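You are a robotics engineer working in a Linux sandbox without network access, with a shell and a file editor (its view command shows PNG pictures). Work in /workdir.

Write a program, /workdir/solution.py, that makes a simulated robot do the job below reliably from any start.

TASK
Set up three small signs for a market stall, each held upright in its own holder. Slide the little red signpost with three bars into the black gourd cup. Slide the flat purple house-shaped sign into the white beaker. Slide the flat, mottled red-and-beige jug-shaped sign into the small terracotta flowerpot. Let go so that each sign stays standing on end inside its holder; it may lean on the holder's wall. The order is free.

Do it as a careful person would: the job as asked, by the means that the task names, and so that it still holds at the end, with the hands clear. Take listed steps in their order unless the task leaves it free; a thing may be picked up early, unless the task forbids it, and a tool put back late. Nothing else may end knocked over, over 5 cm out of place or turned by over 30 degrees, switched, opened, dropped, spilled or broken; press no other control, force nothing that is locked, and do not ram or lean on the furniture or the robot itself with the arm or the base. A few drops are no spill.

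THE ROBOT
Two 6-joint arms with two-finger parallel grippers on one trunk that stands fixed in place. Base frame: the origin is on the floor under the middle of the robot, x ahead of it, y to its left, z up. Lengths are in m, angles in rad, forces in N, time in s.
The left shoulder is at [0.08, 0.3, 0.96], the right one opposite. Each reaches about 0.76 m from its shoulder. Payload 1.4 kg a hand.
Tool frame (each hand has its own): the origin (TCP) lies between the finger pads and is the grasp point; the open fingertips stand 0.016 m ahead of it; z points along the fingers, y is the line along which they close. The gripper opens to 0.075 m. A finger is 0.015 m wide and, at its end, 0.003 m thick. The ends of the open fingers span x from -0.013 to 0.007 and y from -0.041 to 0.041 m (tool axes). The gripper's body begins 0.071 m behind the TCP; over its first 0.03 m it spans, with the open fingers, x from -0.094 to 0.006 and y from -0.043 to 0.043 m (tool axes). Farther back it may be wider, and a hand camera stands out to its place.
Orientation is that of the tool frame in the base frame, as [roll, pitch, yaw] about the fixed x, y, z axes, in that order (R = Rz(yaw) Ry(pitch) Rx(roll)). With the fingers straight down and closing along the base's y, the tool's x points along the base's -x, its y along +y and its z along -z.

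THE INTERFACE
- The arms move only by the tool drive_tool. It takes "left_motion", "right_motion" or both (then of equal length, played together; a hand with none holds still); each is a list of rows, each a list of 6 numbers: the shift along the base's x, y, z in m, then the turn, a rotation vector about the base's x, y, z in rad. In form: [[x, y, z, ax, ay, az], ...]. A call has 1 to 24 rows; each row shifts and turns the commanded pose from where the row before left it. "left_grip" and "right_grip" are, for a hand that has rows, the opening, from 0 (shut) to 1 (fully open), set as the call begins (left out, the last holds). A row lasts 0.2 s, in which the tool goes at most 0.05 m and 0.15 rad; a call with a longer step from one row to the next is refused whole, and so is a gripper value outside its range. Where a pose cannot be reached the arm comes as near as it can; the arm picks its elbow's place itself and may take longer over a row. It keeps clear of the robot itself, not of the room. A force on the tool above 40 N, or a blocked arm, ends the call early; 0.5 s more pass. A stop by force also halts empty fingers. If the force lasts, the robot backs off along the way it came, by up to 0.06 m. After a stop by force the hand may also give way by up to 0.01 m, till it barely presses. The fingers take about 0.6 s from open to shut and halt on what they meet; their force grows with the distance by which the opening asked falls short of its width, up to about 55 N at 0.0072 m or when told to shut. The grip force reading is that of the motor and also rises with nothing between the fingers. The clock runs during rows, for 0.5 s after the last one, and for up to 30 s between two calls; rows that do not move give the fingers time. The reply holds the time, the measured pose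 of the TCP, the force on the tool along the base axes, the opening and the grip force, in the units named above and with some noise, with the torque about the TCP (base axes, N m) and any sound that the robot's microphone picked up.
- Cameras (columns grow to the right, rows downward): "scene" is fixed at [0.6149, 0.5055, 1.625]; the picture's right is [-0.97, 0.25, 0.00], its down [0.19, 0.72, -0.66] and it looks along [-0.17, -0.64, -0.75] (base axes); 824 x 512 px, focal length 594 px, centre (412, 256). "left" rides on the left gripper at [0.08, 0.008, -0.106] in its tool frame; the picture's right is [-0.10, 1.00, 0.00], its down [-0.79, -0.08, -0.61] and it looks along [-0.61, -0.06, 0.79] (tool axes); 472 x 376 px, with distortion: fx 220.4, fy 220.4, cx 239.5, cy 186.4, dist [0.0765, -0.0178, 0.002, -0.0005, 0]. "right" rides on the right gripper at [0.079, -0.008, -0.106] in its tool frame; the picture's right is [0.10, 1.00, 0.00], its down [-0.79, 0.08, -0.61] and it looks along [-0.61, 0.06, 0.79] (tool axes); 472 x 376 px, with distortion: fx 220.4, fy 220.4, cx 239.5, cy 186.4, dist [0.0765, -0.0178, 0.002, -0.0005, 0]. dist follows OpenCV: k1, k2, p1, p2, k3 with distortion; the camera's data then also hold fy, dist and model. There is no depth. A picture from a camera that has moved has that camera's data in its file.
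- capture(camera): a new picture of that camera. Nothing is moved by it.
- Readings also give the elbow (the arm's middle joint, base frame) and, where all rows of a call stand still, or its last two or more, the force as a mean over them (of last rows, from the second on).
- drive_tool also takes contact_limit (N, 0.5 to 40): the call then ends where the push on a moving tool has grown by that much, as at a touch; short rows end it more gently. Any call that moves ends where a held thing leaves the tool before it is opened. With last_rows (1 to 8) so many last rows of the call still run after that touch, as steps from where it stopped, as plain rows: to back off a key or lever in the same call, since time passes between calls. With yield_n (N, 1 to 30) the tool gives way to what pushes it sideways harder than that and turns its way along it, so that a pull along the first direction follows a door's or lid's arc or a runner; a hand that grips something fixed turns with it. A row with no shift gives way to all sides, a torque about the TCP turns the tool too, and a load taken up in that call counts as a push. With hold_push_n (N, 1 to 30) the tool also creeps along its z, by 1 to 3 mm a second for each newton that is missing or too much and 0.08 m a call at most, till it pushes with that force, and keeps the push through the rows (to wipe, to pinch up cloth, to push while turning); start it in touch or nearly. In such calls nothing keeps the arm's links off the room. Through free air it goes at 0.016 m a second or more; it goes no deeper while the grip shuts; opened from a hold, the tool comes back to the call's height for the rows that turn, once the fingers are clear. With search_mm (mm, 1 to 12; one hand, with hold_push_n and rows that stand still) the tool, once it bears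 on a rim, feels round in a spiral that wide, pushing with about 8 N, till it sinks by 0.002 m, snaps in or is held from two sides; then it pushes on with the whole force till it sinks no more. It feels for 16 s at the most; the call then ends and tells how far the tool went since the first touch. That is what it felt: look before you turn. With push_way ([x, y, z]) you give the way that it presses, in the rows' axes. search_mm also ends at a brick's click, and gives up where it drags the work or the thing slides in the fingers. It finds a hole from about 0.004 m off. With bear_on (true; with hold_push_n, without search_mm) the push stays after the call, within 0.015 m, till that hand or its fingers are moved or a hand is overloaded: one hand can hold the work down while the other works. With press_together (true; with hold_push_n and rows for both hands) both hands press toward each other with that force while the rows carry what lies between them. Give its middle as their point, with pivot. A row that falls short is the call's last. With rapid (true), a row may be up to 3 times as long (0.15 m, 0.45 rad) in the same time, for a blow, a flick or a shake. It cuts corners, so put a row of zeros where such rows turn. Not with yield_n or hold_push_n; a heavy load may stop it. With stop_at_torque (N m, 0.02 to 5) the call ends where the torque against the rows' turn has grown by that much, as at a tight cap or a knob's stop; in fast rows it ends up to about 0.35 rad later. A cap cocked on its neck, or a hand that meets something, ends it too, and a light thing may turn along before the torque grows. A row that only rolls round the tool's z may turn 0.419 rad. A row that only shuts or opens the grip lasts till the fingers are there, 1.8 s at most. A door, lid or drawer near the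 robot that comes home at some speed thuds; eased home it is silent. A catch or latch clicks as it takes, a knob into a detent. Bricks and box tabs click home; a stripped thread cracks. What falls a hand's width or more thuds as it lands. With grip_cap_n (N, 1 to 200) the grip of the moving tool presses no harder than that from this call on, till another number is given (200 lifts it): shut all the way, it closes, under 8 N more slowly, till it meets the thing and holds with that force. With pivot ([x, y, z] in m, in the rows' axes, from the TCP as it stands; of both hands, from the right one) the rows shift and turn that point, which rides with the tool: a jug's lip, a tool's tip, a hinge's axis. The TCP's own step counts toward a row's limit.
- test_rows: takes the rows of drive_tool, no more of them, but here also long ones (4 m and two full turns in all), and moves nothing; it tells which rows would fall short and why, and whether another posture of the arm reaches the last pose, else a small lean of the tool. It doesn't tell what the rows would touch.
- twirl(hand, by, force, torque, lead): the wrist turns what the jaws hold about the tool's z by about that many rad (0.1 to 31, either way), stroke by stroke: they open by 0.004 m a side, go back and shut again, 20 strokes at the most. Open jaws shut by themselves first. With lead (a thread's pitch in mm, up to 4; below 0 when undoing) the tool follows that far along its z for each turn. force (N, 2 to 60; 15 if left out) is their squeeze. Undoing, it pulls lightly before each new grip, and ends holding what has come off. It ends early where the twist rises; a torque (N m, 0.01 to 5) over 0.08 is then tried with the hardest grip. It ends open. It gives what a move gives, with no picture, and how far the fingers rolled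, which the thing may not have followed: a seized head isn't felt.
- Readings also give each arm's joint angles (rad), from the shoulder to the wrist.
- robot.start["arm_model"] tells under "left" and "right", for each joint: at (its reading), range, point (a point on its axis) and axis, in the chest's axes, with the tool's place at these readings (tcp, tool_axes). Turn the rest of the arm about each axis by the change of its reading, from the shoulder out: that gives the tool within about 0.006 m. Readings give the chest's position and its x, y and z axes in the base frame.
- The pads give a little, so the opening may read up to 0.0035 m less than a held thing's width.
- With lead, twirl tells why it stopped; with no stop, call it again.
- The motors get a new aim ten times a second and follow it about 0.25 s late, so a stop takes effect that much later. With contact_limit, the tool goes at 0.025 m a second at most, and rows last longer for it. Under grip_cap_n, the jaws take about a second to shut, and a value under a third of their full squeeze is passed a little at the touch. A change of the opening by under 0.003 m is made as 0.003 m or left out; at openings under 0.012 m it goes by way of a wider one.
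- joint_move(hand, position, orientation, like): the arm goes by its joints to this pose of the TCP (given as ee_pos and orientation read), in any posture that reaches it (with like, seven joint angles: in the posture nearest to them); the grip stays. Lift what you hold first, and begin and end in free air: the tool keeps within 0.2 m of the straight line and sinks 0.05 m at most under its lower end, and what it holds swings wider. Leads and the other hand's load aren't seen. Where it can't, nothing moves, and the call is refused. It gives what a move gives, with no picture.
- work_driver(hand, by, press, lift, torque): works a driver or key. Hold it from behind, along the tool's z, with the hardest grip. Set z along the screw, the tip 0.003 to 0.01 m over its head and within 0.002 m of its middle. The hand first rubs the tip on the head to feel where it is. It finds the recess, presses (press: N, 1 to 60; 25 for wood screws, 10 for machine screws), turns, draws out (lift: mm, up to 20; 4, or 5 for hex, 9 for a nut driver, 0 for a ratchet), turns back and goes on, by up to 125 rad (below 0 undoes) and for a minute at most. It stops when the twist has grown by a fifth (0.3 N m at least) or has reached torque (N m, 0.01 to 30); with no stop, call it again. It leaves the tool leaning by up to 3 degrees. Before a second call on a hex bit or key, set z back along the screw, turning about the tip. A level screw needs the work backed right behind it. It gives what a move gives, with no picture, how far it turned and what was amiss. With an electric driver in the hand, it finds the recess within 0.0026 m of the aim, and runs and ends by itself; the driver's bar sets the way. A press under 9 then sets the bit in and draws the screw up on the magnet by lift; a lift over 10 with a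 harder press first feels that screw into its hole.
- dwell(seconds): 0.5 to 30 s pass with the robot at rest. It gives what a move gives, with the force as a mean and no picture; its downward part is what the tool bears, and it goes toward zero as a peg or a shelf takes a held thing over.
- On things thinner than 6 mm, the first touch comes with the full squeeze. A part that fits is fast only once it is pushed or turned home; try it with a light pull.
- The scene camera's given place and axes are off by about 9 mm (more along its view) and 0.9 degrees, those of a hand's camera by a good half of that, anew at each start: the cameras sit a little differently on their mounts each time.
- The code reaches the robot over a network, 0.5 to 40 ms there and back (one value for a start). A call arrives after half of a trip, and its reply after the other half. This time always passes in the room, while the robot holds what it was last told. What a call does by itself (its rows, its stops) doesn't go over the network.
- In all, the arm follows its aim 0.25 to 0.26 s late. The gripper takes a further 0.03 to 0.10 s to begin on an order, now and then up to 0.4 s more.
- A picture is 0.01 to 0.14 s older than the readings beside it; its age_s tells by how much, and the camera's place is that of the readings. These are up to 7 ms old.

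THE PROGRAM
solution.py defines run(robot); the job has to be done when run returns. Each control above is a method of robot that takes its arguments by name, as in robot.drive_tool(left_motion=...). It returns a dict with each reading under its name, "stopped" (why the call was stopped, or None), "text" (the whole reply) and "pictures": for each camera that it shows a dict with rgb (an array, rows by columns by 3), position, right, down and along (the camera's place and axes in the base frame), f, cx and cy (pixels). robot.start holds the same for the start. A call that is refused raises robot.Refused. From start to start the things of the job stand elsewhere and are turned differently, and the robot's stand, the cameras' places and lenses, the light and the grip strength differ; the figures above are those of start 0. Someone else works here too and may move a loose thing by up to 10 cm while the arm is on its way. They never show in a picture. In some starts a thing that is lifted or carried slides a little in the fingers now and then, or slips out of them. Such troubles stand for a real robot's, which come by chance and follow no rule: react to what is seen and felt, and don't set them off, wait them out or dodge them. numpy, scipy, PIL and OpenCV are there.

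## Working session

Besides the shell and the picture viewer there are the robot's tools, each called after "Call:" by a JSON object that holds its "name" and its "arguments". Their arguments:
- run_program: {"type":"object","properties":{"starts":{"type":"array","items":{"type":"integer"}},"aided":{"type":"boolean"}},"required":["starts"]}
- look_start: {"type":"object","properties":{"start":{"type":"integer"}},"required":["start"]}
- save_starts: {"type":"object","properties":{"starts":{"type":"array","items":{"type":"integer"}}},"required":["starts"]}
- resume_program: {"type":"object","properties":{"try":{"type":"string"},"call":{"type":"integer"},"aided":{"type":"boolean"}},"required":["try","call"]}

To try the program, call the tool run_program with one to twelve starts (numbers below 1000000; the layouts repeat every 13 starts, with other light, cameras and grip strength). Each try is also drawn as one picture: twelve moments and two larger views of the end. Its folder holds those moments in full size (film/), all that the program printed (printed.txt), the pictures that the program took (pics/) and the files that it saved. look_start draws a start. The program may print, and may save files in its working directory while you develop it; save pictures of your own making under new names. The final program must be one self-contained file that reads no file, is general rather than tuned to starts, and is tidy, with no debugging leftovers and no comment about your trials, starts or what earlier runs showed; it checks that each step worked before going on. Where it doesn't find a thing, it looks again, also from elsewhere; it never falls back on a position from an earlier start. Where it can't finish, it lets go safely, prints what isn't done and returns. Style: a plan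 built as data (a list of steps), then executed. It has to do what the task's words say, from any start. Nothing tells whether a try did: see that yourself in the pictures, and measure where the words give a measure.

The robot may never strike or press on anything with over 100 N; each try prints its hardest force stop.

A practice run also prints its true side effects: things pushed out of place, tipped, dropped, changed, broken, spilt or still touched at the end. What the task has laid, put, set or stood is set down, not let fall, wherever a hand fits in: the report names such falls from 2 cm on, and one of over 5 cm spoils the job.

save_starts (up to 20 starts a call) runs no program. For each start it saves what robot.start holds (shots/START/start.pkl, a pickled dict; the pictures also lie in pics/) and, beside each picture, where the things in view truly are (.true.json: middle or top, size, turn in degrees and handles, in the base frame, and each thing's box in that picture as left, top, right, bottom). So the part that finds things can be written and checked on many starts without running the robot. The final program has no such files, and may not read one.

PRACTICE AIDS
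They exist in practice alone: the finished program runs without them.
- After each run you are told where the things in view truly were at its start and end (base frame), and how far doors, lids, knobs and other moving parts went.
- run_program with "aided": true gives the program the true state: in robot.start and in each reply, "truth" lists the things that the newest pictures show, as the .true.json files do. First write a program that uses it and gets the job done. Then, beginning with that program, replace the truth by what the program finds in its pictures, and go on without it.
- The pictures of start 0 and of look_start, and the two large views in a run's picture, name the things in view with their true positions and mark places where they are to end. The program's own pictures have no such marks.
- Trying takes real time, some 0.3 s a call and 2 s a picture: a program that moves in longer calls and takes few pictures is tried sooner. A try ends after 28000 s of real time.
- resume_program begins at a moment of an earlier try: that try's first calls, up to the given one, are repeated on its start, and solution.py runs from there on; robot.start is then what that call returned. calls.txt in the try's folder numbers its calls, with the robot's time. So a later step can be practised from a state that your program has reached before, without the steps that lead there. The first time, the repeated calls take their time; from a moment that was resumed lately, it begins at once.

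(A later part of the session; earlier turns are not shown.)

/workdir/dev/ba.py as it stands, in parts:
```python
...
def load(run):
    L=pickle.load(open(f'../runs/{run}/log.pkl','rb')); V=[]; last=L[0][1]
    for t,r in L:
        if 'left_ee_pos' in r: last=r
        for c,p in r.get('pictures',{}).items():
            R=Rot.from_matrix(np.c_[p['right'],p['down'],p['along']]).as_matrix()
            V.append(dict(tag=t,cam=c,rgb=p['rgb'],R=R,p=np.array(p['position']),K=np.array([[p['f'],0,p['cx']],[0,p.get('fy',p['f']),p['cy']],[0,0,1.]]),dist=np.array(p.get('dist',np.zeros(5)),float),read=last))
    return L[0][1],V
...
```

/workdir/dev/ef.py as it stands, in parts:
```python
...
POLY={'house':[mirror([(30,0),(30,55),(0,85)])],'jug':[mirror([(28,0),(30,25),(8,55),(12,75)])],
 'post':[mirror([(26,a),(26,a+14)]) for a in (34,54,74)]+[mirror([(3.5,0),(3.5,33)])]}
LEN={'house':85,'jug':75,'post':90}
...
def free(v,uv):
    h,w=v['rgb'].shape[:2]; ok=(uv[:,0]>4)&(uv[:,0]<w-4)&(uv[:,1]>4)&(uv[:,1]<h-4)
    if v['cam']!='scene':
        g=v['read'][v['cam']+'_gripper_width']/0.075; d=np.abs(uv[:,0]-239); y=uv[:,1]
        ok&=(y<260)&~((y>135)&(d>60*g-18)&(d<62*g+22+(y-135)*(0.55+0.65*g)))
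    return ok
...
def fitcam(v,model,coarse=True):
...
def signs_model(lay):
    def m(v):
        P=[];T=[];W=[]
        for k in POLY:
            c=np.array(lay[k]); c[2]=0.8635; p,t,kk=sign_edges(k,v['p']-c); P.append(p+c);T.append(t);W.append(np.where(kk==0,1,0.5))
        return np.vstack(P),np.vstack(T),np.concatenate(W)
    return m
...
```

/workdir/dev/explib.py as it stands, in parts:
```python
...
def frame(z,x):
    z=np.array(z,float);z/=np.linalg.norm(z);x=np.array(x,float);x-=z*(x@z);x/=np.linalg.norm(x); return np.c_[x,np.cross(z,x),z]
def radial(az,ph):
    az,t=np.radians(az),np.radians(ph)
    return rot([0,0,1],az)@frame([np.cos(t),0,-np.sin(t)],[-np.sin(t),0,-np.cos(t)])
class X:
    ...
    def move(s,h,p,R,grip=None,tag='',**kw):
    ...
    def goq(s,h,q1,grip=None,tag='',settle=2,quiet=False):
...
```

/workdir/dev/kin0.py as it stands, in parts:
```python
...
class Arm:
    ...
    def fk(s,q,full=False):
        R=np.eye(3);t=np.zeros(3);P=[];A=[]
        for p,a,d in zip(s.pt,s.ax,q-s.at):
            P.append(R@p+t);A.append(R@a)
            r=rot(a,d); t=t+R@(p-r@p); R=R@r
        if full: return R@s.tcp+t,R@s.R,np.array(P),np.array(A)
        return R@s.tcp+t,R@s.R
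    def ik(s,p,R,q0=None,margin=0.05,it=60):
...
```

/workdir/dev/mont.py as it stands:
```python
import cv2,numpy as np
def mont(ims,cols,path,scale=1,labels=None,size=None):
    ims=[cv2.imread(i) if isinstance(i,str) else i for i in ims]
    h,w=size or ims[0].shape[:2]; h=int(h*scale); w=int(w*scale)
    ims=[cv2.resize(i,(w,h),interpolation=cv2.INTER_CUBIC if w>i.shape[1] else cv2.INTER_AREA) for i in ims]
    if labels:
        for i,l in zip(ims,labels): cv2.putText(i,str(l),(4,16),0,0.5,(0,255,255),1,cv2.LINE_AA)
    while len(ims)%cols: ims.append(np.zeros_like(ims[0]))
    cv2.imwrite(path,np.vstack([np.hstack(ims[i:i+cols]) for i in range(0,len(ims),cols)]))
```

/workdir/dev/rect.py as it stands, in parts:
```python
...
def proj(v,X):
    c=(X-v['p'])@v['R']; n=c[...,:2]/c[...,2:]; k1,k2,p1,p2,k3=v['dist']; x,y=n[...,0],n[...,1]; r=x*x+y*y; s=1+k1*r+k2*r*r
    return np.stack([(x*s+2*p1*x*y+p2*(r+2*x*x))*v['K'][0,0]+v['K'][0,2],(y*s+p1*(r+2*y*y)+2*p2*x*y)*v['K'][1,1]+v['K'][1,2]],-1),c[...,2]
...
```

```bash
cd /workdir/dev && cat > e3.py <<'EOF'
def run(robot):
    x=X(robot); h='left'; a=x.arms[h]; D=[]
    x.move(h,[0.36,0.3,1.03],radial(0,80),tag='up')
    for name,(p,R) in dict(place=(np.array([0.58,0.1,1.04]),radial(-20,35)),pick=(np.array([0.44,0.15,0.98]),frame([0,-0.2,-1],[0,1,0]))).items():
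        qc=a.ik(p,R)[0]; x.goq(h,qc,quiet=True)
        for k in range(5):
            x.last=robot.dwell(seconds=0.5 if k<4 else 8); c=robot.capture(camera=h)['pictures'][h] if k in(0,1,4) else None
            D.append((name,'rest',qc.copy(),dict(x.last),c and c['position']))
        for st in [1.5,1.5,-.3,-.3,-.3,-.3,-.3,-.3,-.3,-.3,-.3,-.3,-.3,-.1,-.1,-.1,3,.2,.2,-3,-.2,-.2,1,1,1]:
            q1=qc+np.radians(st)*np.array([1,1,1,-1,1,1]); b,c=a.fk(qc),a.fk(q1); qc=q1
            x.last=robot.drive_tool(left_motion=[list(np.r_[c[0]-b[0],Rot.from_matrix(c[1]@b[1].T).as_rotvec()]/2)]*2+[[0]*6])
            D.append((name,st,qc.copy(),dict(x.last),None))
    _pk.dump(D,open('d.pkl','wb'))
EOF
cat kin0.py explib.py e3.py > ../solution.py
```

```text
(no output)
```

Call:
{"name": "run_program", "arguments": {"starts": [1,4]}}

```text
start 1: the program ran to its end; ended at 89 s after 69 calls; force stops 0; side effects: none; picture: runs/004_start1/film.png
truly, at the start (base frame, m): signpost magnet middle [0.44, -0.05, 0.863], turned 0.0 degrees; mate gourd top [0.533, -0.087, 0.864], turned -173.0 degrees; house magnet middle [0.44, -0.177, 0.863], turned 0.0 degrees; jug magnet middle [0.44, 0.082, 0.863], turned 0.0 degrees; small pot top [0.532, 0.247, 0.865], turned -136.0 degrees; wine-stained beaker middle [0.466, -0.29, 0.9], turned -81.0 degrees; seedling pot middle [0.532, 0.247, 0.9], turned -136.0 degrees; mate gourd middle [0.533, -0.087, 0.904], turned -173.0 degrees; walnut middle [0.653, -0.29, 0.879], turned 174.0 degrees; crown cap middle [0.653, 0.341, 0.867], turned 113.0 degrees; walnut middle [0.651, -0.24, 0.879], turned -65.0 degrees; wine cork middle [0.653, 0.241, 0.885], turned 79.0 degrees; walnut middle [0.652, -0.19,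 0.879], turned 122.0 degrees; wine cork middle [0.654, 0.189, 0.885], turned 68.0 degrees; walnut dish middle [0.678, -0.24, 0.869], turned -90.0 degrees; cap tin middle [0.678, 0.39, 0.868], turned -90.0 degrees
truly, at the end (base frame, m): signpost magnet middle [0.44, -0.05, 0.863], turned 0.0 degrees; mate gourd top [0.533, -0.087, 0.864], turned -173.0 degrees; house magnet middle [0.44, -0.177, 0.863], turned 0.0 degrees; stained cup top [0.466, -0.29, 0.864], turned -81.0 degrees; jug magnet middle [0.44, 0.082, 0.863], turned 0.0 degrees; small pot top [0.532, 0.247, 0.865], turned -136.0 degrees; seedling pot middle [0.532, 0.247, 0.9], turned -136.0 degrees; wine-stained beaker middle [0.466, -0.29, 0.9], turned -81.0 degrees; wine cork middle [0.654, 0.14, 0.885], turned -10.0 degrees; wine cork middle [0.654, 0.189, 0.885], turned 68.0 degrees; wine cork middle [0.653, 0.241, 0.885], turned 79.0 degrees; cork tray middle [0.678, 0.19, 0.87], turned -90.0 degrees; mate gourd middle [0.533, -0.087, 0.904], turned -173.0 degrees; wine cork middle [0.703, 0.14, 0.885], turned 47.0 degrees; wine cork middle [0.702, 0.191, 0.885], turned -177.0 degrees; orange half middle [0.674, 0.025, 0.88], turned 101.0 degrees
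up left t 2.2 err mm [-0.1  0.1 -1.7] deg [ 0.2 -0.1  0.1] F [-4.3, 0.8, -2.5] None [] w 0.0751

start 4: the program ran to its end; ended at 89 s after 69 calls; force stops 0; side effects: none; picture: runs/004_start4/film.png
truly, at the start (base frame, m): signpost magnet middle [0.44, 0.05, 0.863], turned 0.0 degrees; mate gourd top [0.546, 0.022, 0.864], turned -91.0 degrees; house magnet middle [0.44, -0.077, 0.863], turned 0.0 degrees; stained cup top [0.498, -0.208, 0.864], turned 46.0 degrees; jug magnet middle [0.44, 0.182, 0.863], turned 0.0 degrees; small pot top [0.547, 0.294, 0.865], turned 70.0 degrees; seedling pot middle [0.547, 0.294, 0.9], turned 70.0 degrees; wine-stained beaker middle [0.498, -0.208, 0.9], turned 46.0 degrees; wine cork middle [0.654, 0.289, 0.885], turned 68.0 degrees; wine cork middle [0.653, 0.341, 0.885], turned 79.0 degrees; wine cork middle [0.654, 0.24, 0.885], turned -10.0 degrees; cork tray middle [0.678, 0.29, 0.87], turned -90.0 degrees; crown cap middle [0.653, 0.441, 0.867], turned 113.0 degrees; wine cork middle [0.702, 0.291, 0.885], turned -177.0 degrees; wine cork middle [0.702, 0.339, 0.885], turned -55.0 degrees; wine cork middle [0.703, 0.24, 0.885], turned 47.0 degrees
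truly, at the end (base frame, m): signpost magnet middle [0.44, 0.05, 0.863], turned 0.0 degrees; mate gourd top [0.546, 0.022, 0.864], turned -91.0 degrees; house magnet middle [0.44, -0.077, 0.863], turned 0.0 degrees; stained cup top [0.498, -0.208, 0.864], turned 46.0 degrees; jug magnet middle [0.522, 0.207, 0.863], turned 3.0 degrees; small pot top [0.547, 0.294, 0.865], turned 70.0 degrees; mate gourd middle [0.546, 0.022, 0.904], turned -91.0 degrees; seedling pot middle [0.547, 0.294, 0.9], turned 70.0 degrees; wine-stained beaker middle [0.498, -0.208, 0.9], turned 46.0 degrees; wine cork middle [0.654, 0.24, 0.885], turned -10.0 degrees; orange half middle [0.674, 0.125, 0.88], turned 101.0 degrees; orange tray middle [0.673, 0.08, 0.864], turned -90.0 degrees; wine cork middle [0.654, 0.289, 0.885], turned 68.0 degrees; orange half middle [0.674, 0.033, 0.88], turned -10.0 degrees; wine cork middle [0.703, 0.24, 0.885], turned 47.0 degrees; cork tray middle [0.678, 0.29, 0.87], turned -90.0 degrees
up left t 2.0 err mm [ 0.5 -0.3 -4. ] deg [-0.2  0.8 -0.1] F [-0.8, 0.0, -1.1] None [] w 0.075
```

```bash
cd /workdir/dev && cat > an3.py <<'EOF'
import pickle,numpy as np,glob
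np.set_printoptions(suppress=True,linewidth=220)
F=sorted(glob.glob('../runs/004*/d.pkl')); D=[pickle.load(open(f,'rb')) for f in F]
for i in range(5): r=D[0][i][3]; print(r['left_ee_pos'],r['left_orientation'],r['left_joint angles'],D[0][i][4])
q=lambda d:np.array(d[3]['left_joint angles'])[[0,1,3,4,5,6]]
for i in range(4,30):
    s=f'{str(D[0][i][1]):5s}'
    for d in D:
        for o in (0,30): s+=' |'+' '.join(f'{v:5.2f}' for v in np.degrees(d[i+o][2]-q(d[i+o])-(d[6+o][2]-q(d[6+o])))*[1,1,1,-1,1,1])
    print(s)
EOF
python3 an3.py
```

```text
[0.5763, 0.1064, 1.0469] [-3.128, 0.955, 2.807] [0.36, 0.426, 0.0, 1.3, 0.459, 1.576, 0.014] [0.453  0.1587 1.0434]
[0.5763, 0.1063, 1.0469] [-3.128, 0.955, 2.807] [0.36, 0.426, 0.0, 1.3, 0.459, 1.576, 0.014] [0.453  0.1587 1.0434]
[0.5764, 0.1063, 1.047] [-3.128, 0.955, 2.807] [0.36, 0.426, 0.0, 1.3, 0.459, 1.576, 0.014] None
[0.5764, 0.1062, 1.047] [-3.128, 0.956, 2.807] [0.36, 0.428, 0.0, 1.3, 0.459, 1.576, 0.014] None
[0.5767, 0.1057, 1.0471] [-3.128, 0.956, 2.805] [0.361, 0.428, 0.0, 1.299, 0.459, 1.576, 0.014] [0.4533 0.1582 1.0436]
rest  | 0.21 -0.14 -0.14  0.78  0.09 -0.48 |-0.31  0.32 -1.11 -0.59 -0.59 -0.99 | 0.09 -0.42 -0.36 -0.02 -0.08 -0.54 |-0.31  0.27 -1.28 -1.11 -0.59 -0.59
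1.5   |-0.01 -0.53  0.51  0.56 -0.12  0.05 | 0.10  0.33 -0.01 -0.01  0.33 -0.18 | 0.16 -0.01  0.22  0.10 -0.01 -0.12 |-0.18  0.51 -0.76 -0.70 -0.30 -0.01
1.5   | 0.00  0.00  0.00 -0.00  0.00  0.00 | 0.00  0.00  0.00 -0.00  0.00  0.00 | 0.00  0.00  0.00 -0.00  0.00  0.00 | 0.00  0.00  0.00 -0.00  0.00  0.00
-0.3  |-0.30 -0.30 -0.30 -0.30 -0.19 -0.30 |-0.24 -0.47 -0.30 -0.19 -0.19 -0.59 |-0.13 -0.30 -0.41 -0.41 -0.19 -0.30 |-0.19 -0.30 -0.30 -0.41 -0.30 -0.30
-0.3  |-0.43 -0.60 -0.43 -0.54 -0.49 -0.60 |-0.31 -0.66 -0.31 -0.03 -0.31 -0.49 |-0.31 -0.60 -0.71 -0.49 -0.49 -0.60 |-0.31 -0.54 -0.37 -0.71 -0.49 -0.49
-0.3  |-0.50 -0.90 -0.50 -0.33 -0.73 -0.79 |-0.50 -0.96  0.07  0.02 -0.50 -0.79 |-0.44 -0.79  0.19  0.07 -0.33 -0.61 |-0.50 -0.84 -0.56 -0.61 -0.79 -0.79
-0.3  |-0.68 -1.20 -0.51 -0.34 -0.80 -0.68 |-0.40 -1.20 -0.28 -0.28 -0.51 -0.86 |-0.40 -1.09 -0.40 -0.74 -0.51 -0.80 |-0.57 -1.03 -0.86 -1.14 -1.03 -0.91
-0.3  |-0.58 -1.39  0.39  0.39 -0.81 -0.76 |-0.70 -1.50 -0.58 -0.12 -0.81 -1.10 |-0.41 -1.39 -0.58 -0.53 -0.58 -0.93 |-0.70 -1.04 -1.10 -1.21 -0.81 -0.64
-0.3  |-0.48 -1.69  0.32  0.26 -0.42 -0.88 |-0.60 -1.00 -0.83 -0.60 -0.71 -1.17 |-0.31 -1.57 -0.48 -0.54 -0.31 -0.94 |-0.60 -1.23 -1.40 -1.23 -0.88 -0.60
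-0.3  |-0.78 -1.99  0.08  0.08 -0.78 -0.95 |-0.72 -1.30 -0.72 -0.21 -0.78 -0.90 |-0.32 -1.70 -0.38 -0.44 -0.21 -0.61 |-0.61 -1.30 -1.30 -1.13 -0.78 -0.72
-0.3  |-0.51 -2.23  0.29  0.29 -0.51 -0.80 |-0.51 -1.37 -0.51 -0.22 -0.51 -0.80 |-0.39 -1.60 -0.39 -0.34 -0.39 -0.80 |-0.57 -0.91 -1.37 -1.54 -1.02 -0.80
-0.3  |-0.69 -2.18  0.16  0.16 -0.81 -0.98 |-0.52 -1.27 -0.69 -0.52 -0.69 -0.98 |-0.41 -1.73 -0.58 -0.52 -0.52 -1.04 |-0.81 -1.10 -1.50 -1.21 -1.10 -1.10
-0.3  |-0.71 -2.03 -0.02 -0.14 -0.71 -0.77 |-0.54 -1.11 -0.99 -0.59 -0.59 -0.71 |-0.42 -1.68 -0.36 -0.42 -0.42 -0.71 |-0.71 -1.22 -1.28 -0.99 -0.99 -0.59
-0.3  |-0.72 -2.04 -0.03  0.31 -0.84 -0.89 |-0.44 -1.07 -0.89 -0.49 -0.38 -0.66 |-0.32 -1.98  0.31  0.08 -0.38 -0.84 |-0.61 -0.61 -1.47 -1.29 -0.89 -0.61
-0.1  |-0.71 -2.14  0.27  0.38 -0.82 -0.99 |-0.54 -1.17 -0.99 -0.48 -0.48 -0.76 |-0.42 -1.80  0.21 -0.19 -0.42 -0.59 |-0.59 -0.71 -1.68 -1.39 -0.99 -0.59
-0.1  |-0.69 -2.01  0.17 -0.23 -0.69 -0.58 |-0.52 -1.27 -0.92 -0.41 -0.58 -0.69 |-0.35 -1.78  0.11 -0.23 -0.41 -0.69 |-0.58 -0.81 -1.67 -1.32 -0.92 -0.69
-0.1  |-0.74 -1.82  0.07 -0.22 -0.79 -0.68 |-0.51 -1.37 -0.51 -0.22 -0.68 -0.79 |-0.51 -1.71  0.12 -0.22 -0.62 -0.79 |-0.68 -0.91 -1.19 -1.14 -1.02 -0.74
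3     | 0.20 -0.31  0.32  0.09  0.09  0.03 | 0.09  0.14 -0.20 -0.31  0.20  0.03 | 0.09  0.49 -0.08  0.09  0.32 -0.03 |-0.20 -0.03 -0.08 -0.60 -0.31 -0.31
0.2   | 0.17 -0.23  0.00 -0.11  0.17  0.12 | 0.00  0.12 -0.51 -0.51  0.12  0.12 | 0.17  0.17  0.00  0.06  0.29 -0.23 | 0.00  0.06 -0.40 -0.74 -0.29 -0.11
0.2   |-0.03 -0.31  0.09  0.09 -0.09 -0.09 |-0.03  0.14 -0.43 -0.43  0.09 -0.37 | 0.20  0.32 -0.31 -0.31  0.32 -0.14 |-0.09  0.20 -0.77 -0.94 -0.31 -0.09
-3    |-0.62 -2.11  0.18  0.18 -0.62 -0.56 |-0.39 -0.91 -1.31 -0.51 -0.51 -0.56 |-0.34 -2.00 -0.39 -0.22 -0.39 -0.91 |-0.79 -1.14 -1.19 -1.54 -1.02 -1.02
-0.2  |-0.71 -2.14  0.10  0.10 -0.82 -0.76 |-0.54 -0.99 -1.39 -0.42 -0.71 -0.76 |-0.25 -1.51 -0.36 -0.42 -0.13 -0.82 |-0.88 -1.34 -1.45 -1.34 -1.22 -0.99
-0.2  |-0.62 -2.00  0.07  0.41 -0.74 -0.79 |-0.39 -0.79 -0.91 -0.51 -0.51 -0.79 |-0.33 -1.71 -0.28 -0.33 -0.22 -0.91 |-0.68 -1.31 -1.48 -1.42 -1.02 -1.02
1     |-0.02 -1.00  0.67  0.49 -0.31 -0.08 |-0.02  0.09 -0.08 -0.08 -0.19  0.04 | 0.26 -0.82  0.21 -0.02  0.09 -0.31 | 0.04 -0.42 -1.17 -0.94 -0.31 -0.14
1     |-0.22 -0.51  0.52  0.18 -0.40 -0.05 | 0.06 -0.40  0.41  0.18 -0.11 -0.17 | 0.18  0.12 -0.28 -0.22  0.18 -0.22 |-0.11  0.00 -0.80 -0.80 -0.28  0.00
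1     |-0.20 -0.31  0.60  0.26 -0.20 -0.08 | 0.20 -0.20  0.37  0.20  0.32  0.14 | 0.09  0.20  0.03  0.09  0.09 -0.31 |-0.08  0.26 -0.66 -0.71 -0.03  0.09
```

```bash
cd /workdir/dev && cat > col.py <<'EOF'
from ef import *
np.set_printoptions(suppress=True,linewidth=200)
lay=json.load(open('layouts.json')); V=[]
for s in (2,5,6):
    st,W=pickle.load(open(f'fit{s}.pkl','rb'))
    for v in W: v['lay']=lay[str(s)]
    V+=[v for v in W if v['q']>0.6 and v['cam']!='scene']
    for h in('left','right'):
        m=np.array([Rot.from_euler('xyz',v['read'][h+'_orientation']).as_matrix().T@(v['p0']-v['read'][h+'_ee_pos']) for v in W if v['cam']==h]); print(s,h,(m.mean(0)*1e3).round(1),(m.std(0)*1e3).round(2))
for s in range(20):
    st=pickle.load(open(f'../shots/{s}/start.pkl','rb')); p=st['pictures']['scene']; R=Rot.from_matrix(np.c_[p['right'],p['down'],p['along']]).as_matrix()
    v=dict(cam='scene',rgb=p['rgb'],R=R,p=p['position'],R0=R,p0=p['position'],K=np.array([[p['f'],0,p['cx']],[0,p['f'],p['cy']],[0,0,1.]]),dist=np.zeros(5),lay=lay[str(s%13)])
    fitcam(v,signs_model(v['lay'])); V.append(v)
rng=np.random.default_rng(0); S={}
def samp(v,X):
    uv,z=proj(v,X); ok=free(v,uv)&(z>0.03)&(np.linalg.norm((X-v['p'])@v['R'][:,:2],axis=1)<1.6*z); uv=uv[ok].astype(int); return cv2.GaussianBlur(v['rgb'],(0,0),0.8)[uv[:,1],uv[:,0]].astype(float)
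def feat(c): c=np.log(c+6); return np.c_[c[:,0]-c[:,1],c[:,2]-c[:,1],c.mean(1)]
for v in V:
    L=v['lay']; X=np.c_[L['post'][0]+rng.uniform(-.06,.2,600),L['post'][1]+rng.uniform(-.35,.35,600),np.full(600,.86)]; t=samp(v,X)
    if len(t)<50: continue
    ref=np.median(feat(t),0); S.setdefault('ref',[]).append(ref[None]); f=feat(t)-ref; S.setdefault('table',[]).append(f[np.abs(f[:,:2]).max(1)<0.2])
    for k in POLY:
        q=rng.uniform([-30,0],[30,90],(150,2)); q=q[[max(cv2.pointPolygonTest(po.astype(np.float32),tuple(a),True) for po in POLY[k][:3])>3 for a in q]]
        c=samp(v,np.c_[q[:,0]/1e3+L[k][0],(q[:,1]-LEN[k]/2)/1e3+L[k][1],np.full(len(q),.867)])
        if len(c): S.setdefault(k,[]).append(feat(c)-ref)
    for k,r in dict(gourd=.04,beaker=.04,pot=.036).items():
        p=np.array(L[k]); d=v['p']-p; a=np.arctan2(d[1],d[0])+rng.uniform(-.9,.9,60); c=samp(v,np.c_[p[0]+r*np.cos(a),p[1]+r*np.sin(a),rng.uniform(.885,.92,60)])
        if len(c): S.setdefault(k,[]).append(feat(c)-ref)
im=np.full((600,1200,3),255,np.uint8); C=dict(table=(120,120,120),post=(0,0,255),house=(200,0,160),jug=(0,200,255),gourd=(0,0,0),beaker=(255,180,0),pot=(0,160,0))
for k in S:
    f=np.vstack(S[k]); print(k,len(f),[np.percentile(f[:,i],[5,25,50,75,95]).round(2).tolist() for i in range(3)])
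    if k in C:
        for a in f[rng.permutation(len(f))[:1500]]:
            cv2.circle(im,(int(200+a[0]*300),int(400-a[1]*400)),1,C[k],-1); cv2.circle(im,(int(800+a[0]*300),int(300-a[2]*180)),1,C[k],-1)
cv2.imwrite('../v/m.png',im); pickle.dump(S,open('colours.pkl','wb'))
EOF
python3 col.py
```

```text
2 left [  79.8    8.  -107.1] [0.3  0.35 0.23]
2 right [  79.4   -7.7 -106.3] [0.28 0.25 0.2 ]
5 left [  79.7    7.2 -106.2] [0.51 0.4  0.29]
5 right [  79.4   -7.6 -106.4] [0.28 0.2  0.2 ]
6 left [  79.3    7.2 -106. ] [0.6  0.47 0.28]
6 right [  79.6   -7.6 -106.4] [0.28 0.21 0.18]
ref 92 [[0.11, 0.17, 0.2, 0.24, 0.25], [-0.3, -0.27, -0.25, -0.21, -0.13], [4.09, 4.2, 4.26, 4.36, 4.47]]
table 30148 [[-0.12, -0.02, -0.0, 0.02, 0.11], [-0.08, -0.03, -0.01, 0.03, 0.16], [-0.75, -0.22, 0.0, 0.13, 0.43]]
house 6624 [[-0.01, 0.05, 0.12, 0.2, 0.28], [0.51, 0.61, 0.7, 0.82, 0.93], [-0.2, 0.0, 0.15, 0.29, 0.54]]
jug 4849 [[0.0, 0.07, 0.17, 0.29, 0.45], [0.04, 0.07, 0.09, 0.11, 0.15], [0.07, 0.27, 0.41, 0.55, 0.7]]
post 2273 [[0.28, 0.46, 0.57, 0.66, 0.75], [-0.1, -0.02, 0.03, 0.09, 0.17], [-0.36, -0.19, -0.02, 0.14, 0.51]]
gourd 4693 [[-0.18, -0.06, 0.02, 0.09, 0.22], [-0.19, -0.0, 0.11, 0.2, 0.28], [-1.24, -0.97, -0.65, -0.27, 0.31]]
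beaker 3805 [[-0.23, -0.2, -0.17, -0.11, -0.05], [0.03, 0.1, 0.19, 0.22, 0.26], [-0.01, 0.26, 0.59, 0.84, 1.08]]
pot 3494 [[0.14, 0.19, 0.25, 0.3, 0.35], [-0.17, -0.08, -0.01, 0.04, 0.08], [-0.48, -0.18, 0.15, 0.46, 0.74]]
```

View /workdir/v/m.png

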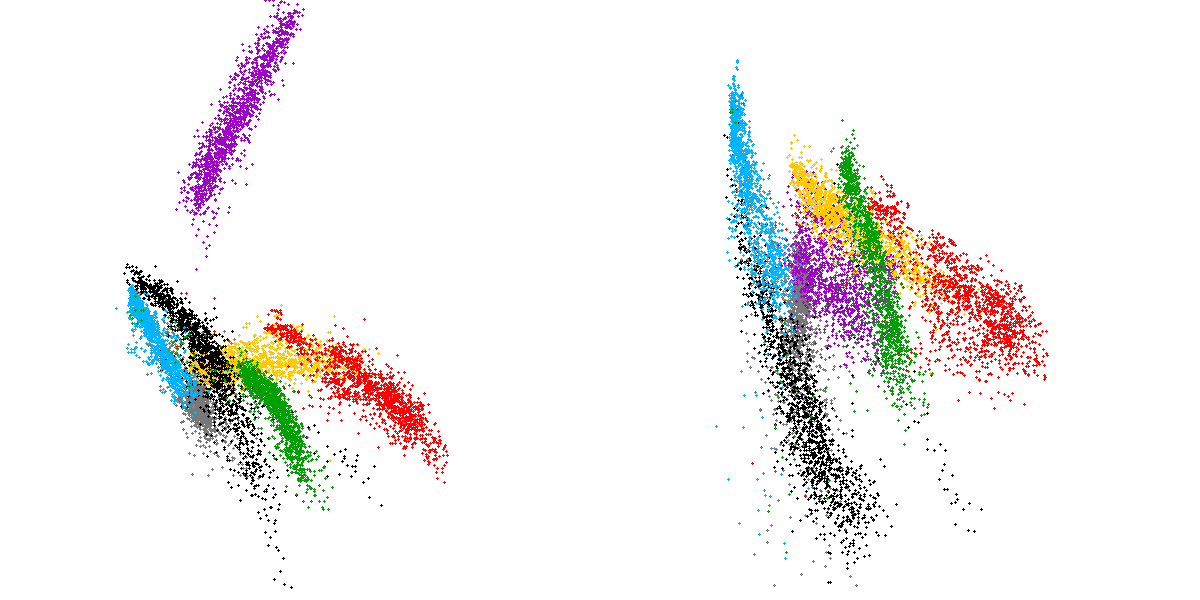

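```bash
mkdir -p /workdir/src && cd /workdir/src && cat > 1_shapes.py <<'EOF'
"""Stand three flat signs upright in their holders.

A sign is pinched off the table by its edges and passed between the hands until
the hand that reaches its holder has it by the faces, at the top. That hand lowers
it into the holder while the other one watches from the side. One Kalman filter,
fed with outlines fitted to the pictures, keeps the places of the things together
with the errors of the arms' readings and of the cameras' mounts.
"""
import itertools
from collections import namedtuple

import cv2
import numpy as np
from scipy.spatial import ConvexHull
from scipy.spatial.transform import Rotation

MM = 0.001
DEG = np.pi / 180
X, Y, Z = np.eye(3)
HANDS = ("left", "right")
OTHER = {"left": "right", "right": "left"}
TABLE = 0.86
THICKNESS = 7 * MM
FULL_OPENING = 75 * MM


class Trouble(Exception):
    """A step cannot go on as it was planned."""


# ---------------------------------------------------------------- geometry

def turn(vector):
    return cv2.Rodrigues(np.asarray(vector, float))[0]


def pose(rotation=np.eye(3), position=(0, 0, 0)):
    frame = np.eye(4)
    frame[:3, :3], frame[:3, 3] = rotation, position
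    return frame


def shift(vector):
    return pose(position=vector)


def nudge(step):
    return pose(turn(step[3:]), step[:3])


def step_of(frame):
    return np.r_[frame[:3, 3], Rotation.from_matrix(frame[:3, :3]).as_rotvec()]


def base_step(start, end):
    """Shift and turn, along the base axes, that lead from one pose to another."""
    return step_of(pose(end[:3, :3] @ start[:3, :3].T, end[:3, 3] - start[:3, 3]))


def apply(frame, points):
    return np.asarray(points) @ frame[:3, :3].T + frame[:3, 3]


def unit(vectors):
    return vectors / np.maximum(np.linalg.norm(vectors, axis=-1, keepdims=True), 1e-12)


def heading(angle):
    angle = np.asarray(angle, float)
    return np.stack([np.cos(angle), np.sin(angle), 0 * angle], -1)


def box(xs, ys, zs):
    return np.array(list(itertools.product(xs, ys, zs)), float)


def between(start, end, spacing):
    """Evenly spread points on a segment, without its ends."""
    count = max(1, int(np.linalg.norm(end - start) / spacing))
    return start + (end - start) * ((np.arange(count) + 0.5) / count)[:, None]


inverse = np.linalg.inv
CUBE = box((-1, 1), (-1, 1), (-1, 1))
BALL = unit(np.delete(box((-1, 0, 1), (-1, 0, 1), (-1, 0, 1)), 13, axis=0))


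class Convex:
    """A convex solid, for tests of clearance and of sight."""

    def __init__(self, corners, spacing=14 * MM):
        hull = ConvexHull(corners)
        normals = np.vstack([hull.equations[:, :3], BALL])
        self.normals = unit(np.unique(normals.round(2), axis=0))
        self.offsets = (corners @ self.normals.T).max(0)
        self.centre = (corners.min(0) + corners.max(0)) / 2
        self.radius = np.linalg.norm(corners - self.centre, axis=1).max()
        ribs = {tuple(sorted(pair)) for face in hull.simplices
                for pair in itertools.combinations(face, 2)}
        points = np.vstack([corners[hull.vertices]] + [
            between(corners[a], corners[b], spacing) for a, b in sorted(ribs)])
        _, kept = np.unique((points / spacing).round(), axis=0, return_index=True)
        self.points = np.unique(np.vstack([corners[hull.vertices], points[kept]]), axis=0)

    def distance(self, points):
        return (points @ self.normals.T - self.offsets).max(-1)

    def hides(self, points, eye, grown=0.0):
        """Which points cannot be seen from the eye because of this solid."""
        room = self.offsets + grown - points @ self.normals.T
        rate = (eye - points) @ self.normals.T
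        crossing = room / np.where(np.abs(rate) < 1e-9, 1e-9, rate)
        enters = np.where(rate < 0, crossing, 0).max(1).clip(0)
        leaves = np.where(rate >= 0, crossing, 1).min(1).clip(None, 1)
        return enters < leaves


def placed(frame, solids):
    """A body is a list of (solid, pose) pairs."""
    return [(solid, frame) for solid in solids]


def cloud(body):
    return np.vstack([apply(frame, solid.points) for solid, frame in body])


def clearance(points, body, enough=0.06):
    """The least distance from the points to the body, up to what is enough."""
    for solid, frame in body:
        local = (points - frame[:3, 3]) @ frame[:3, :3]
        near = ((local - solid.centre) ** 2).sum(1) < (solid.radius + max(enough, 0)) ** 2
        if near.any():
            enough = min(enough, solid.distance(local[near]).min())
    return enough


# ---------------------------------------------------------------- the things

Colour = namedtuple("Colour", "mean spread")
Outline = namedtuple("Outline", "points tangents weights skin")


def colour(mean, spread):
    """A normal law over log(red/green), log(blue/green) and log brightness."""
    return Colour(np.array(mean, np.float32), np.array(spread, np.float32))


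def outline(pieces, skin):
    """Joins (points, tangent, weight) pieces; skin points show the thing's colour."""
    return Outline(np.vstack([p for p, _, _ in pieces]),
                   np.vstack([np.broadcast_to(t, p.shape) for p, t, _ in pieces]),
                   np.concatenate([np.broadcast_to(w, len(p)) for p, _, w in pieces]), skin)


class Sign:
    """A flat, symmetric plate: x across, y from foot to top, z through its faces.

    Each part is given by the right half of its rim in mm, from below. The edge
    holds are (height, width) pairs; the face holds are (x, y) points.
    """
    model_error = 0.2 * MM

    def __init__(self, name, paint, parts, edge_holds, top_hold, low_holds, stem=None):
        self.name, self.paint = name, paint
        self.length = max(y for part in parts for _, y in part) * MM
        self.half_width = max(x for part in parts for x, _ in part) * MM
        self.foot = -Y * self.length / 2
        self.rims = [self._rim(part) for part in parts]
        self.solids = [Convex(np.vstack([rim + Z * THICKNESS / 2, rim - Z * THICKNESS / 2]), 9 * MM)
                       for rim in self.rims]
        self.points = cloud(placed(np.eye(4), self.solids))
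        self.edge_holds = [(self._spot(0, y), width * MM) for y, width in edge_holds]
        self.top_hold = self._spot(*top_hold)
        self.low_holds = [self._spot(*hold) for hold in low_holds]
        grid = box(np.arange(-42, 43, 6), np.arange(-57, 58, 4), [0]) * MM
        depth = np.array([solid.distance(grid) for solid in self.solids])
        painted = np.delete(depth, [] if stem is None else stem, axis=0)
        self.inner = grid[painted.min(0) < -2 * MM]
        self.surround = grid[(depth.min(0) > 4 * MM) & (depth.min(0) < 11 * MM)]
        self.edges = [(between(a, b, 2.5 * MM), unit(b - a)) for rim in self.rims
                      for a, b in zip(rim, np.roll(rim, -1, 0))]
        self.edges = [(points[self._free(points + np.cross(way, Z) * MM)], way)
                      for points, way in self.edges]

    def _spot(self, x, y):
        return np.array([x, y, 0]) * MM + self.foot

    def _rim(self, half):
        return np.array([self._spot(x, y) for x, y in half]
                        + [self._spot(-x, y) for x, y in half[::-1] if x])

    def _free(self, points):
        return np.min([solid.distance(points) for solid in self.solids], axis=0) > 0

    def outline(self, eye, focal):
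        pixel = np.linalg.norm(eye) / focal
        face = Z * np.copysign(THICKNESS / 2, eye[2])
        edge_on = abs(unit(eye)[2]) < 0.2
        pieces, skin = [], [] if edge_on else [self.inner + face]
        for points, way in self.edges:
            if not len(points):
                continue
            sight = unit(eye - points.mean(0))
            flank = sight @ np.cross(way, Z)
            if flank * THICKNESS > 2.5 * pixel:
                pieces += [(points + face, way, 0.7), (points - face, way, 0.7)]
                skin += [points] if edge_on else []
            elif not edge_on:
                inward = 0.5 if flank > 0 else 0.0
                pieces.append((points + face * (1 - inward), way, 1 - inward))
        if edge_on:
            pieces += [(np.vstack(self.rims) + Z * z, Z, 2.0) for z in (-1.5 * MM, 0, 1.5 * MM)]
        return outline(pieces, np.vstack(skin or [self.inner]))


class Holder:
    """A round vessel with its origin on the table, under the middle of its mouth.

    The wall is a list of (radius, height) pairs in mm. The mouth is the inner radius
    at the rim, the seat the height at which its sign's foot comes to rest, and the
    collar the (radius, height) of a visible ring below the rim.
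    """
    model_error = 0.8 * MM

    def __init__(self, name, paint, wall, mouth, seat, collar=None, wall_trust=1.0):
        self.name, self.paint, self.wall_trust = name, paint, wall_trust
        self.wall = np.array(wall) * MM
        self.radius, self.height = self.wall[-1]
        self.mouth, self.seat = mouth * MM, seat * MM
        self.collar = collar and np.array(collar) * MM
        ring = heading(np.arange(16) * np.pi / 8)
        self.solids = [Convex(np.vstack([r * ring + z * Z for r, z in self.wall]), 20 * MM)]

    def girth(self, heights):
        return np.interp(heights, self.wall[:, 1], self.wall[:, 0])

    def outline(self, eye, focal):
        angles = np.arange(-np.pi, np.pi, np.pi / 40)
        facing = np.arctan2(eye[1], eye[0])
        ring, round_ = heading(facing + angles), heading(facing + angles + np.pi / 2)
        front = np.abs(angles) < 65 * DEG
        lip = np.where(np.abs(angles) < 80 * DEG, self.mouth, self.radius)
        pieces = [(ring * lip[:, None] + Z * self.height, round_, 1.0)]
        if self.collar is not None:
            pieces.append((ring[front] * self.collar[0] + Z * self.collar[1], round_[front], 0.5))
        for (r0, z0), (r1, z1) in zip(self.wall, self.wall[1:]):
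            r, z = between(np.array([r0, z0]), np.array([r1, z1]), 3 * MM).T
            slope = (r1 - r0) / (z1 - z0)
            grazing = (r + slope * (eye[2] - z)) / np.hypot(eye[0], eye[1])
            seen = np.abs(grazing) < 0.8
            trust = 1.0 if z1 == self.height else self.wall_trust
            for side in (-1, 1):
                out = heading(facing + side * np.arccos(grazing[seen]))
                pieces.append((out * r[seen, None] + Z * z[seen, None], unit(out * slope + Z), trust))
        skin = [ring[front][::4] * self.girth(z) + Z * z for z in np.arange(15, 72, 8) * MM]
        return outline(pieces, np.vstack(skin))


WOOD = colour((0.20, -0.25, 4.25), (0.07, 0.07, 0.40))
SIGNPOST = Sign("red signpost", colour((0.74, -0.20, 4.25), (0.19, 0.12, 0.45)),
                [[(26, y), (26, y + 14)] for y in (34, 54, 74)] + [[(3.5, 0), (3.5, 90)]],
                edge_holds=[(41, 52), (61, 52), (81, 52)], top_hold=(6, 80),
                low_holds=[(0, 41), (12, 41), (-12, 41)], stem=3)
HOUSE = Sign("purple house sign", colour((0.32, 0.45, 4.40), (0.14, 0.20, 0.45)),
             [[(30, 0), (30, 55), (0, 85)]],
             edge_holds=[(16, 60), (30, 60), (44, 60)], top_hold=(0, 69),
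             low_holds=[(0, 13), (14, 13), (-14, 13)])
JUG = Sign("jug sign", colour((0.38, -0.15, 4.65), (0.16, 0.07, 0.33)),
           [[(28, 0), (30, 25), (8, 55)], [(8, 55), (12, 75)]],
           edge_holds=[(14, 59), (24, 60), (68, 23.5)], top_hold=(0, 63),
           low_holds=[(0, 12), (14, 12), (-14, 12)])
GOURD = Holder("black gourd cup", colour((0.20, -0.12, 3.50), (0.14, 0.17, 0.42)),
               [(22, 0), (34, 8), (41, 22), (42, 36), (40, 55), (35, 75), (34.5, 88)],
               mouth=33.5, seat=4, collar=(35, 75), wall_trust=0.25)
BEAKER = Holder("white beaker", colour((0.04, -0.08, 4.85), (0.07, 0.10, 0.42)),
                [(31, 0), (38, 8), (39.5, 20), (40, 80)], mouth=37, seat=8)
POT = Holder("terracotta flowerpot", colour((0.46, -0.28, 4.40), (0.09, 0.11, 0.50)),
             [(30, 0), (41, 61), (43.5, 63), (45, 80)], mouth=40, seat=15)
JOBS = {SIGNPOST: GOURD, HOUSE: BEAKER, JUG: POT}
THINGS = (*JOBS.values(), *JOBS)

EOF
cat > 2_arm.py <<'EOF'

# ---------------------------------------------------------------- the arms

def finger(side):
    """A wedge-shaped finger with its pad in the plane y = 0, in the tool frame."""
    tip = box((6, -3), (0, 2), [16])
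    knuckle = np.array([(6, 0, -7), (6, 6, -7), (-25, 0, -7), (-19, 6, -7)])
    root = box((7, -70), (3, 24), [-64])
    slider = box((7, -94), (-35, 24), (-64, -76))
    return [Convex(corners * (MM, side * MM, MM), spacing * MM) for corners, spacing in
            ((np.vstack([tip, knuckle]), 7), (np.vstack([knuckle, root]), 14), (slider, 25))]


FINGERS = {side: finger(side) for side in (-1, 1)}
PALM = [Convex(corners * MM, 22 * MM) for corners in (
    box((7, -94), (-45, 45), (-71, -103)),
    box((-12, -76), (-32, 32), (-103, -190)),
    box((64, 96), (-24, 24), (-92, -124)),
    np.vstack([box([70], (-14, 14), (-102, -118)), box([-15], (-6, 6), (-126, -140))]))]


def hand_body(frame, opening):
    return placed(frame, PALM) + [part for side, solids in FINGERS.items() for part in
                                  placed(frame @ shift(Y * side * opening / 2), solids)]


class Fingers:
    """The outline of a hand's own fingers, which tells how its camera is mounted."""
    model_error = 0.3 * MM
    paint = None
    solids = ()
    LINES = np.array([[(5.5, 2.0, 14.5), (5.0, 5.6, -5.5)], [(5.0, 7.5, -11), (7.0, 22.5, -53)],
                      [(-6, 0.2, 14), (-17, 0.2, 3)], [(-22, 0.2, -3), (-42, 0.2, -35)],
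                      [(6, 0.3, 8), (7, 3.0, -52)]]) * MM

    def __init__(self, opening):
        self.opening = opening

    def outline(self, eye, focal):
        lines = [line * (1, side, 1) + Y * side * self.opening / 2
                 for line in self.LINES for side in (-1, 1)]
        return outline([(between(a, b, 1.5 * MM), unit(b - a), 1.0) for a, b in lines],
                       np.zeros((0, 3)))


class Arm:
    """Forward and closed-form inverse kinematics of one six-joint arm."""
    JOINTS = [0, 1, 3, 4, 5, 6]
    WRIST_AXES = np.c_[-Z, Y, X]

    def __init__(self, start, hand):
        model, chest = start["arm_model"][hand], np.array(start["chest position"])
        self.at, self.limits, points, axes = (
            np.array(model[key], float)[self.JOINTS] for key in ("at", "range", "point", "axis"))
        self.points, self.axes = points + chest, unit(axes)
        self.rest = pose(Rotation.from_matrix(np.transpose(model["tool_axes"])).as_matrix(),
                         chest + model["tcp"])
        yaw_point, roll_point = self.points[4:]
        wrist = roll_point + self.axes[5] * ((yaw_point - roll_point) @ self.axes[5])
        self.wrist = apply(inverse(self.rest), wrist)
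        ahead = np.cross(self.axes[1], Z)
        self.shoulder, elbow, pitch_point, centre = (
            (p - self.points[0]) @ ahead + 1j * p[2] for p in (*self.points[1:4], wrist))
        self.upper, self.fore = elbow - self.shoulder, pitch_point - elbow
        _, self.swing, self.angles = (value[0] for value in self._wrist_of(self.rest[None]))
        self.neck = (centre - pitch_point) * np.exp(1j * self.angles[0])
        self.signs = np.sign([self.axes[0] @ Z, 1, 1, 1, self.axes[4] @ np.cross(
            self.rest[:3, 2], self.axes[3]), self.axes[5] @ self.rest[:3, 2]])
        self.links = [Convex(np.vstack([a + BALL * radius, b + BALL * radius]), 35 * MM)
                      for a, b, radius in ((*self.points[1:3], 0.05), (*self.points[2:4], 0.045),
                                           (*self.points[3:5], 0.048))]

    def _wrist_of(self, tools):
        centre = tools[:, :3, :3] @ self.wrist + tools[:, :3, 3]
        reach = centre - self.points[0]
        swing = np.arctan2(reach[:, 1], reach[:, 0])
        level = Rotation.from_rotvec(-swing[:, None] * Z).as_matrix() @ tools[:, :3, :3]
        m = level @ self.WRIST_AXES.T
        angles = np.c_[np.arctan2(-m[:, 2, 0], m[:, 0, 0]), np.arcsin(m[:, 1, 0].clip(-1, 1)),
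                       np.arctan2(-m[:, 1, 2], m[:, 1, 1])]
        return np.hypot(reach[:, 0], reach[:, 1]) + 1j * centre[:, 2], swing, angles

    def solve(self, tools):
        """Joint angles for a stack of tool poses, and how far (rad) they are from a limit."""
        centre, swing, angles = self._wrist_of(np.reshape(tools, (-1, 4, 4)))
        span = centre - self.neck * np.exp(-1j * angles[:, 0]) - self.shoulder
        a, b = abs(self.upper), abs(self.fore)
        stretch = (abs(span) ** 2 - a * a - b * b) / (2 * a * b)
        bend = np.arccos(stretch.clip(-1, 1))
        upper = np.angle(span) + np.angle(a + b * np.exp(1j * bend))
        upper_dip = np.angle(self.upper) - upper
        fore_dip = np.angle(self.fore) - upper + bend
        turns = angles - self.angles
        joints = self.at + self.signs * np.c_[swing - self.swing, upper_dip, fore_dip - upper_dip,
                                              turns[:, 0] - fore_dip, turns[:, 1:]]
        inside = np.minimum(joints - self.limits[:, 0], self.limits[:, 1] - joints)
        inside[:, 4] -= 0.15
        return joints, np.min([inside.min(1), 0.5 * bend - 0.15, 2.2 - bend], axis=0)

    def frames(self, joints):
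        """How each link has moved from where the model describes it."""
        frames = [np.eye(4)]
        for point, axis, angle in zip(self.points, self.axes, joints - self.at):
            rotation = turn(axis * angle)
            frames.append(frames[-1] @ pose(rotation, point - rotation @ point))
        return frames[1:]

    def tool(self, joints):
        return self.frames(joints)[-1] @ self.rest

    def body(self, joints, opening):
        frames = self.frames(joints)
        return list(zip(self.links, frames[1:4])) + hand_body(frames[-1] @ self.rest, opening)

    def loads(self, joints):
        """The torque of the links' weight on each joint, as a share of a typical one."""
        frames = self.frames(joints)
        pivots = np.array([apply(f, p) for f, p in zip(frames, self.points)])
        axes = np.array([f[:3, :3] @ a for f, a in zip(frames, self.axes)])
        palm = apply(frames[-1] @ self.rest, PALM[0].centre)
        middles = (pivots + np.vstack([pivots[1:], palm])) / 2
        middles[-1] = palm
        masses = np.array([0, 1.5, 1.0, 0.5, 0.4, 0.6])
        levers = np.array([masses[j:] @ (middles[j:] - pivots[j]) for j in range(6)])
        return (np.cross(levers, -Z) * axes).sum(1) / (1, 0.8, 0.6, 0.15, 0.06, 0.02)

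EOF
cat > 3_vision.py <<'EOF'

# ---------------------------------------------------------------- pictures

Fit = namedtuple("Fit", "frame information edges paint")


class View:
    """One picture, with maps of its edges and colours."""
    WAYS = 8

    def __init__(self, picture):
        self.focal = picture["f"]
        self.scale = np.array([picture["f"], picture.get("fy", picture["f"])])
        self.centre = np.array([picture["cx"], picture["cy"]]) - 0.5
        self.distortion = picture.get("dist", np.zeros(5))
        rgb = picture["rgb"].astype(np.float32)
        self.size = np.array(rgb.shape[1::-1])
        tone = cv2.GaussianBlur(16 * np.sqrt(rgb + 8), (0, 0), 0.6)
        mix = np.float32([(0.33, 0.33, 0.33), (1.0, -1.0, 0), (0.58, 0.58, -1.16)])
        self.tone = cv2.transform(tone, mix)
        logs = np.log(cv2.GaussianBlur(rgb, (0, 0), 0.8) + 6)
        self.hues = cv2.transform(logs, np.float32([(1, -1, 0), (0, -1, 1), (1 / 3,) * 3]))
        soft = cv2.GaussianBlur(self.tone, (0, 0), 0.8)
        gx, gy = cv2.Sobel(soft, -1, 1, 0) / 8, cv2.Sobel(soft, -1, 0, 1) / 8
        xx, xy, yy = (gx * gx).sum(2), (gx * gy).sum(2), (gy * gy).sum(2)
        slopes = [np.sqrt(np.abs(c * c * xx + 2 * c * s * xy + s * s * yy)) for c, s, _ in
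                  heading(np.arange(self.WAYS) * np.pi / self.WAYS).astype(np.float32)]
        self.edges = np.array([
            cv2.blur((across - slopes[k - self.WAYS // 2]).clip(0) / (across + 4), (2, 2))
            for k, across in enumerate(slopes)])
        self.paints = {}

    def project(self, points):
        """Pixels of points in the camera's frame; those out of its cone land far outside."""
        depth = points[..., 2]
        x, y = np.moveaxis(points[..., :2] / np.maximum(depth, 0.01)[..., None], -1, 0)
        k1, k2, p1, p2, k3 = self.distortion
        square = np.minimum(x * x + y * y, 2.5)
        bulge = 1 + square * (k1 + square * (k2 + square * k3))
        flat = np.stack([x * bulge + 2 * p1 * x * y + p2 * (square + 2 * x * x),
                         y * bulge + 2 * p2 * x * y + p1 * (square + 2 * y * y)], -1)
        return np.where((depth > 0.01)[..., None], flat * self.scale + self.centre, -1e4)

    def shows(self, pixels, border=4):
        return ((pixels > border) & (pixels < self.size - border)).all(-1)

    def cells(self, pixels):
        cells = (pixels + 0.5).astype(np.int32).clip(0, self.size - 1)
        return cells[..., 1], cells[..., 0]

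    def likeness(self, paint):
        """For each pixel, from 0 to 1: has it this colour rather than the table's?"""
        if id(paint) not in self.paints:
            own, wood = (np.exp(-0.5 * (((self.hues - c.mean) / c.spread) ** 2).sum(2))
                         for c in (paint, WOOD))
            self.paints[id(paint)] = own / (own + wood + 0.03)
        return self.paints[id(paint)]

    def linearise(self, frame, points):
        """Pixels of a thing's points, and their change with a nudge of the thing."""
        pixels = self.project(apply(frame, points))
        slopes = [(self.project(apply(frame @ nudge(step), points)) - pixels) / 1e-5
                  for step in np.eye(6) * 1e-5]
        return pixels, np.stack(slopes, -1)

    def nearest_edges(self, pixels, normals, blur):
        """Offset along each normal to the edge there, and a weight for its contrast."""
        steps = np.arange(-2 * blur - 2, 2 * blur + 2.1, 0.5)
        lines = pixels[:, None] + steps[:, None] * normals[:, None]
        sideways = (normals[:, ::-1] * (1, -1))[:, None]
        tones = sum(cv2.remap(self.tone, (lines + k * sideways).astype(np.float32), None,
                              cv2.INTER_CUBIC, borderMode=cv2.BORDER_REPLICATE) for k in (-1, 0, 1))
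        slope = np.linalg.norm(tones[:, 2:] - tones[:, :-2], axis=2) / 3
        before, here, after = slope[:, :-2], slope[:, 1:-1], slope[:, 2:]
        merit = ((here >= before) & (here > after)) * np.minimum(here, 25) * np.exp(
            -0.5 * (steps[2:-2] / blur) ** 2)
        best = np.arange(len(pixels)), merit.argmax(1)
        a, b, c = before[best], here[best], after[best]
        offsets = steps[2:-2][best[1]] + (0.25 * (a - c) / np.minimum(a - 2 * b + c, -1e-6)).clip(-1, 1)
        return offsets, (merit[best] > 0) * ((b - 2) / 6).clip(0, 1)


def visible_outline(view, thing, frame, blockers):
    """The part of a thing's outline that the view shows, and its share of the whole."""
    back = inverse(frame)
    whole = thing.outline(back[:3, 3], view.focal)
    points = np.vstack([whole.points, whole.skin])
    local = apply(frame, points)
    seen = view.shows(view.project(local))
    if isinstance(thing, Sign):
        for solid in thing.solids:
            seen &= ~solid.hides(points, back[:3, 3], -0.3 * MM)
    own = view.shows(view.project(local), -1e3) if not seen.any() else seen.copy()
    for solid, place, mouth in blockers:
        inside, eye = apply(inverse(place), local), inverse(place)[:3, 3]
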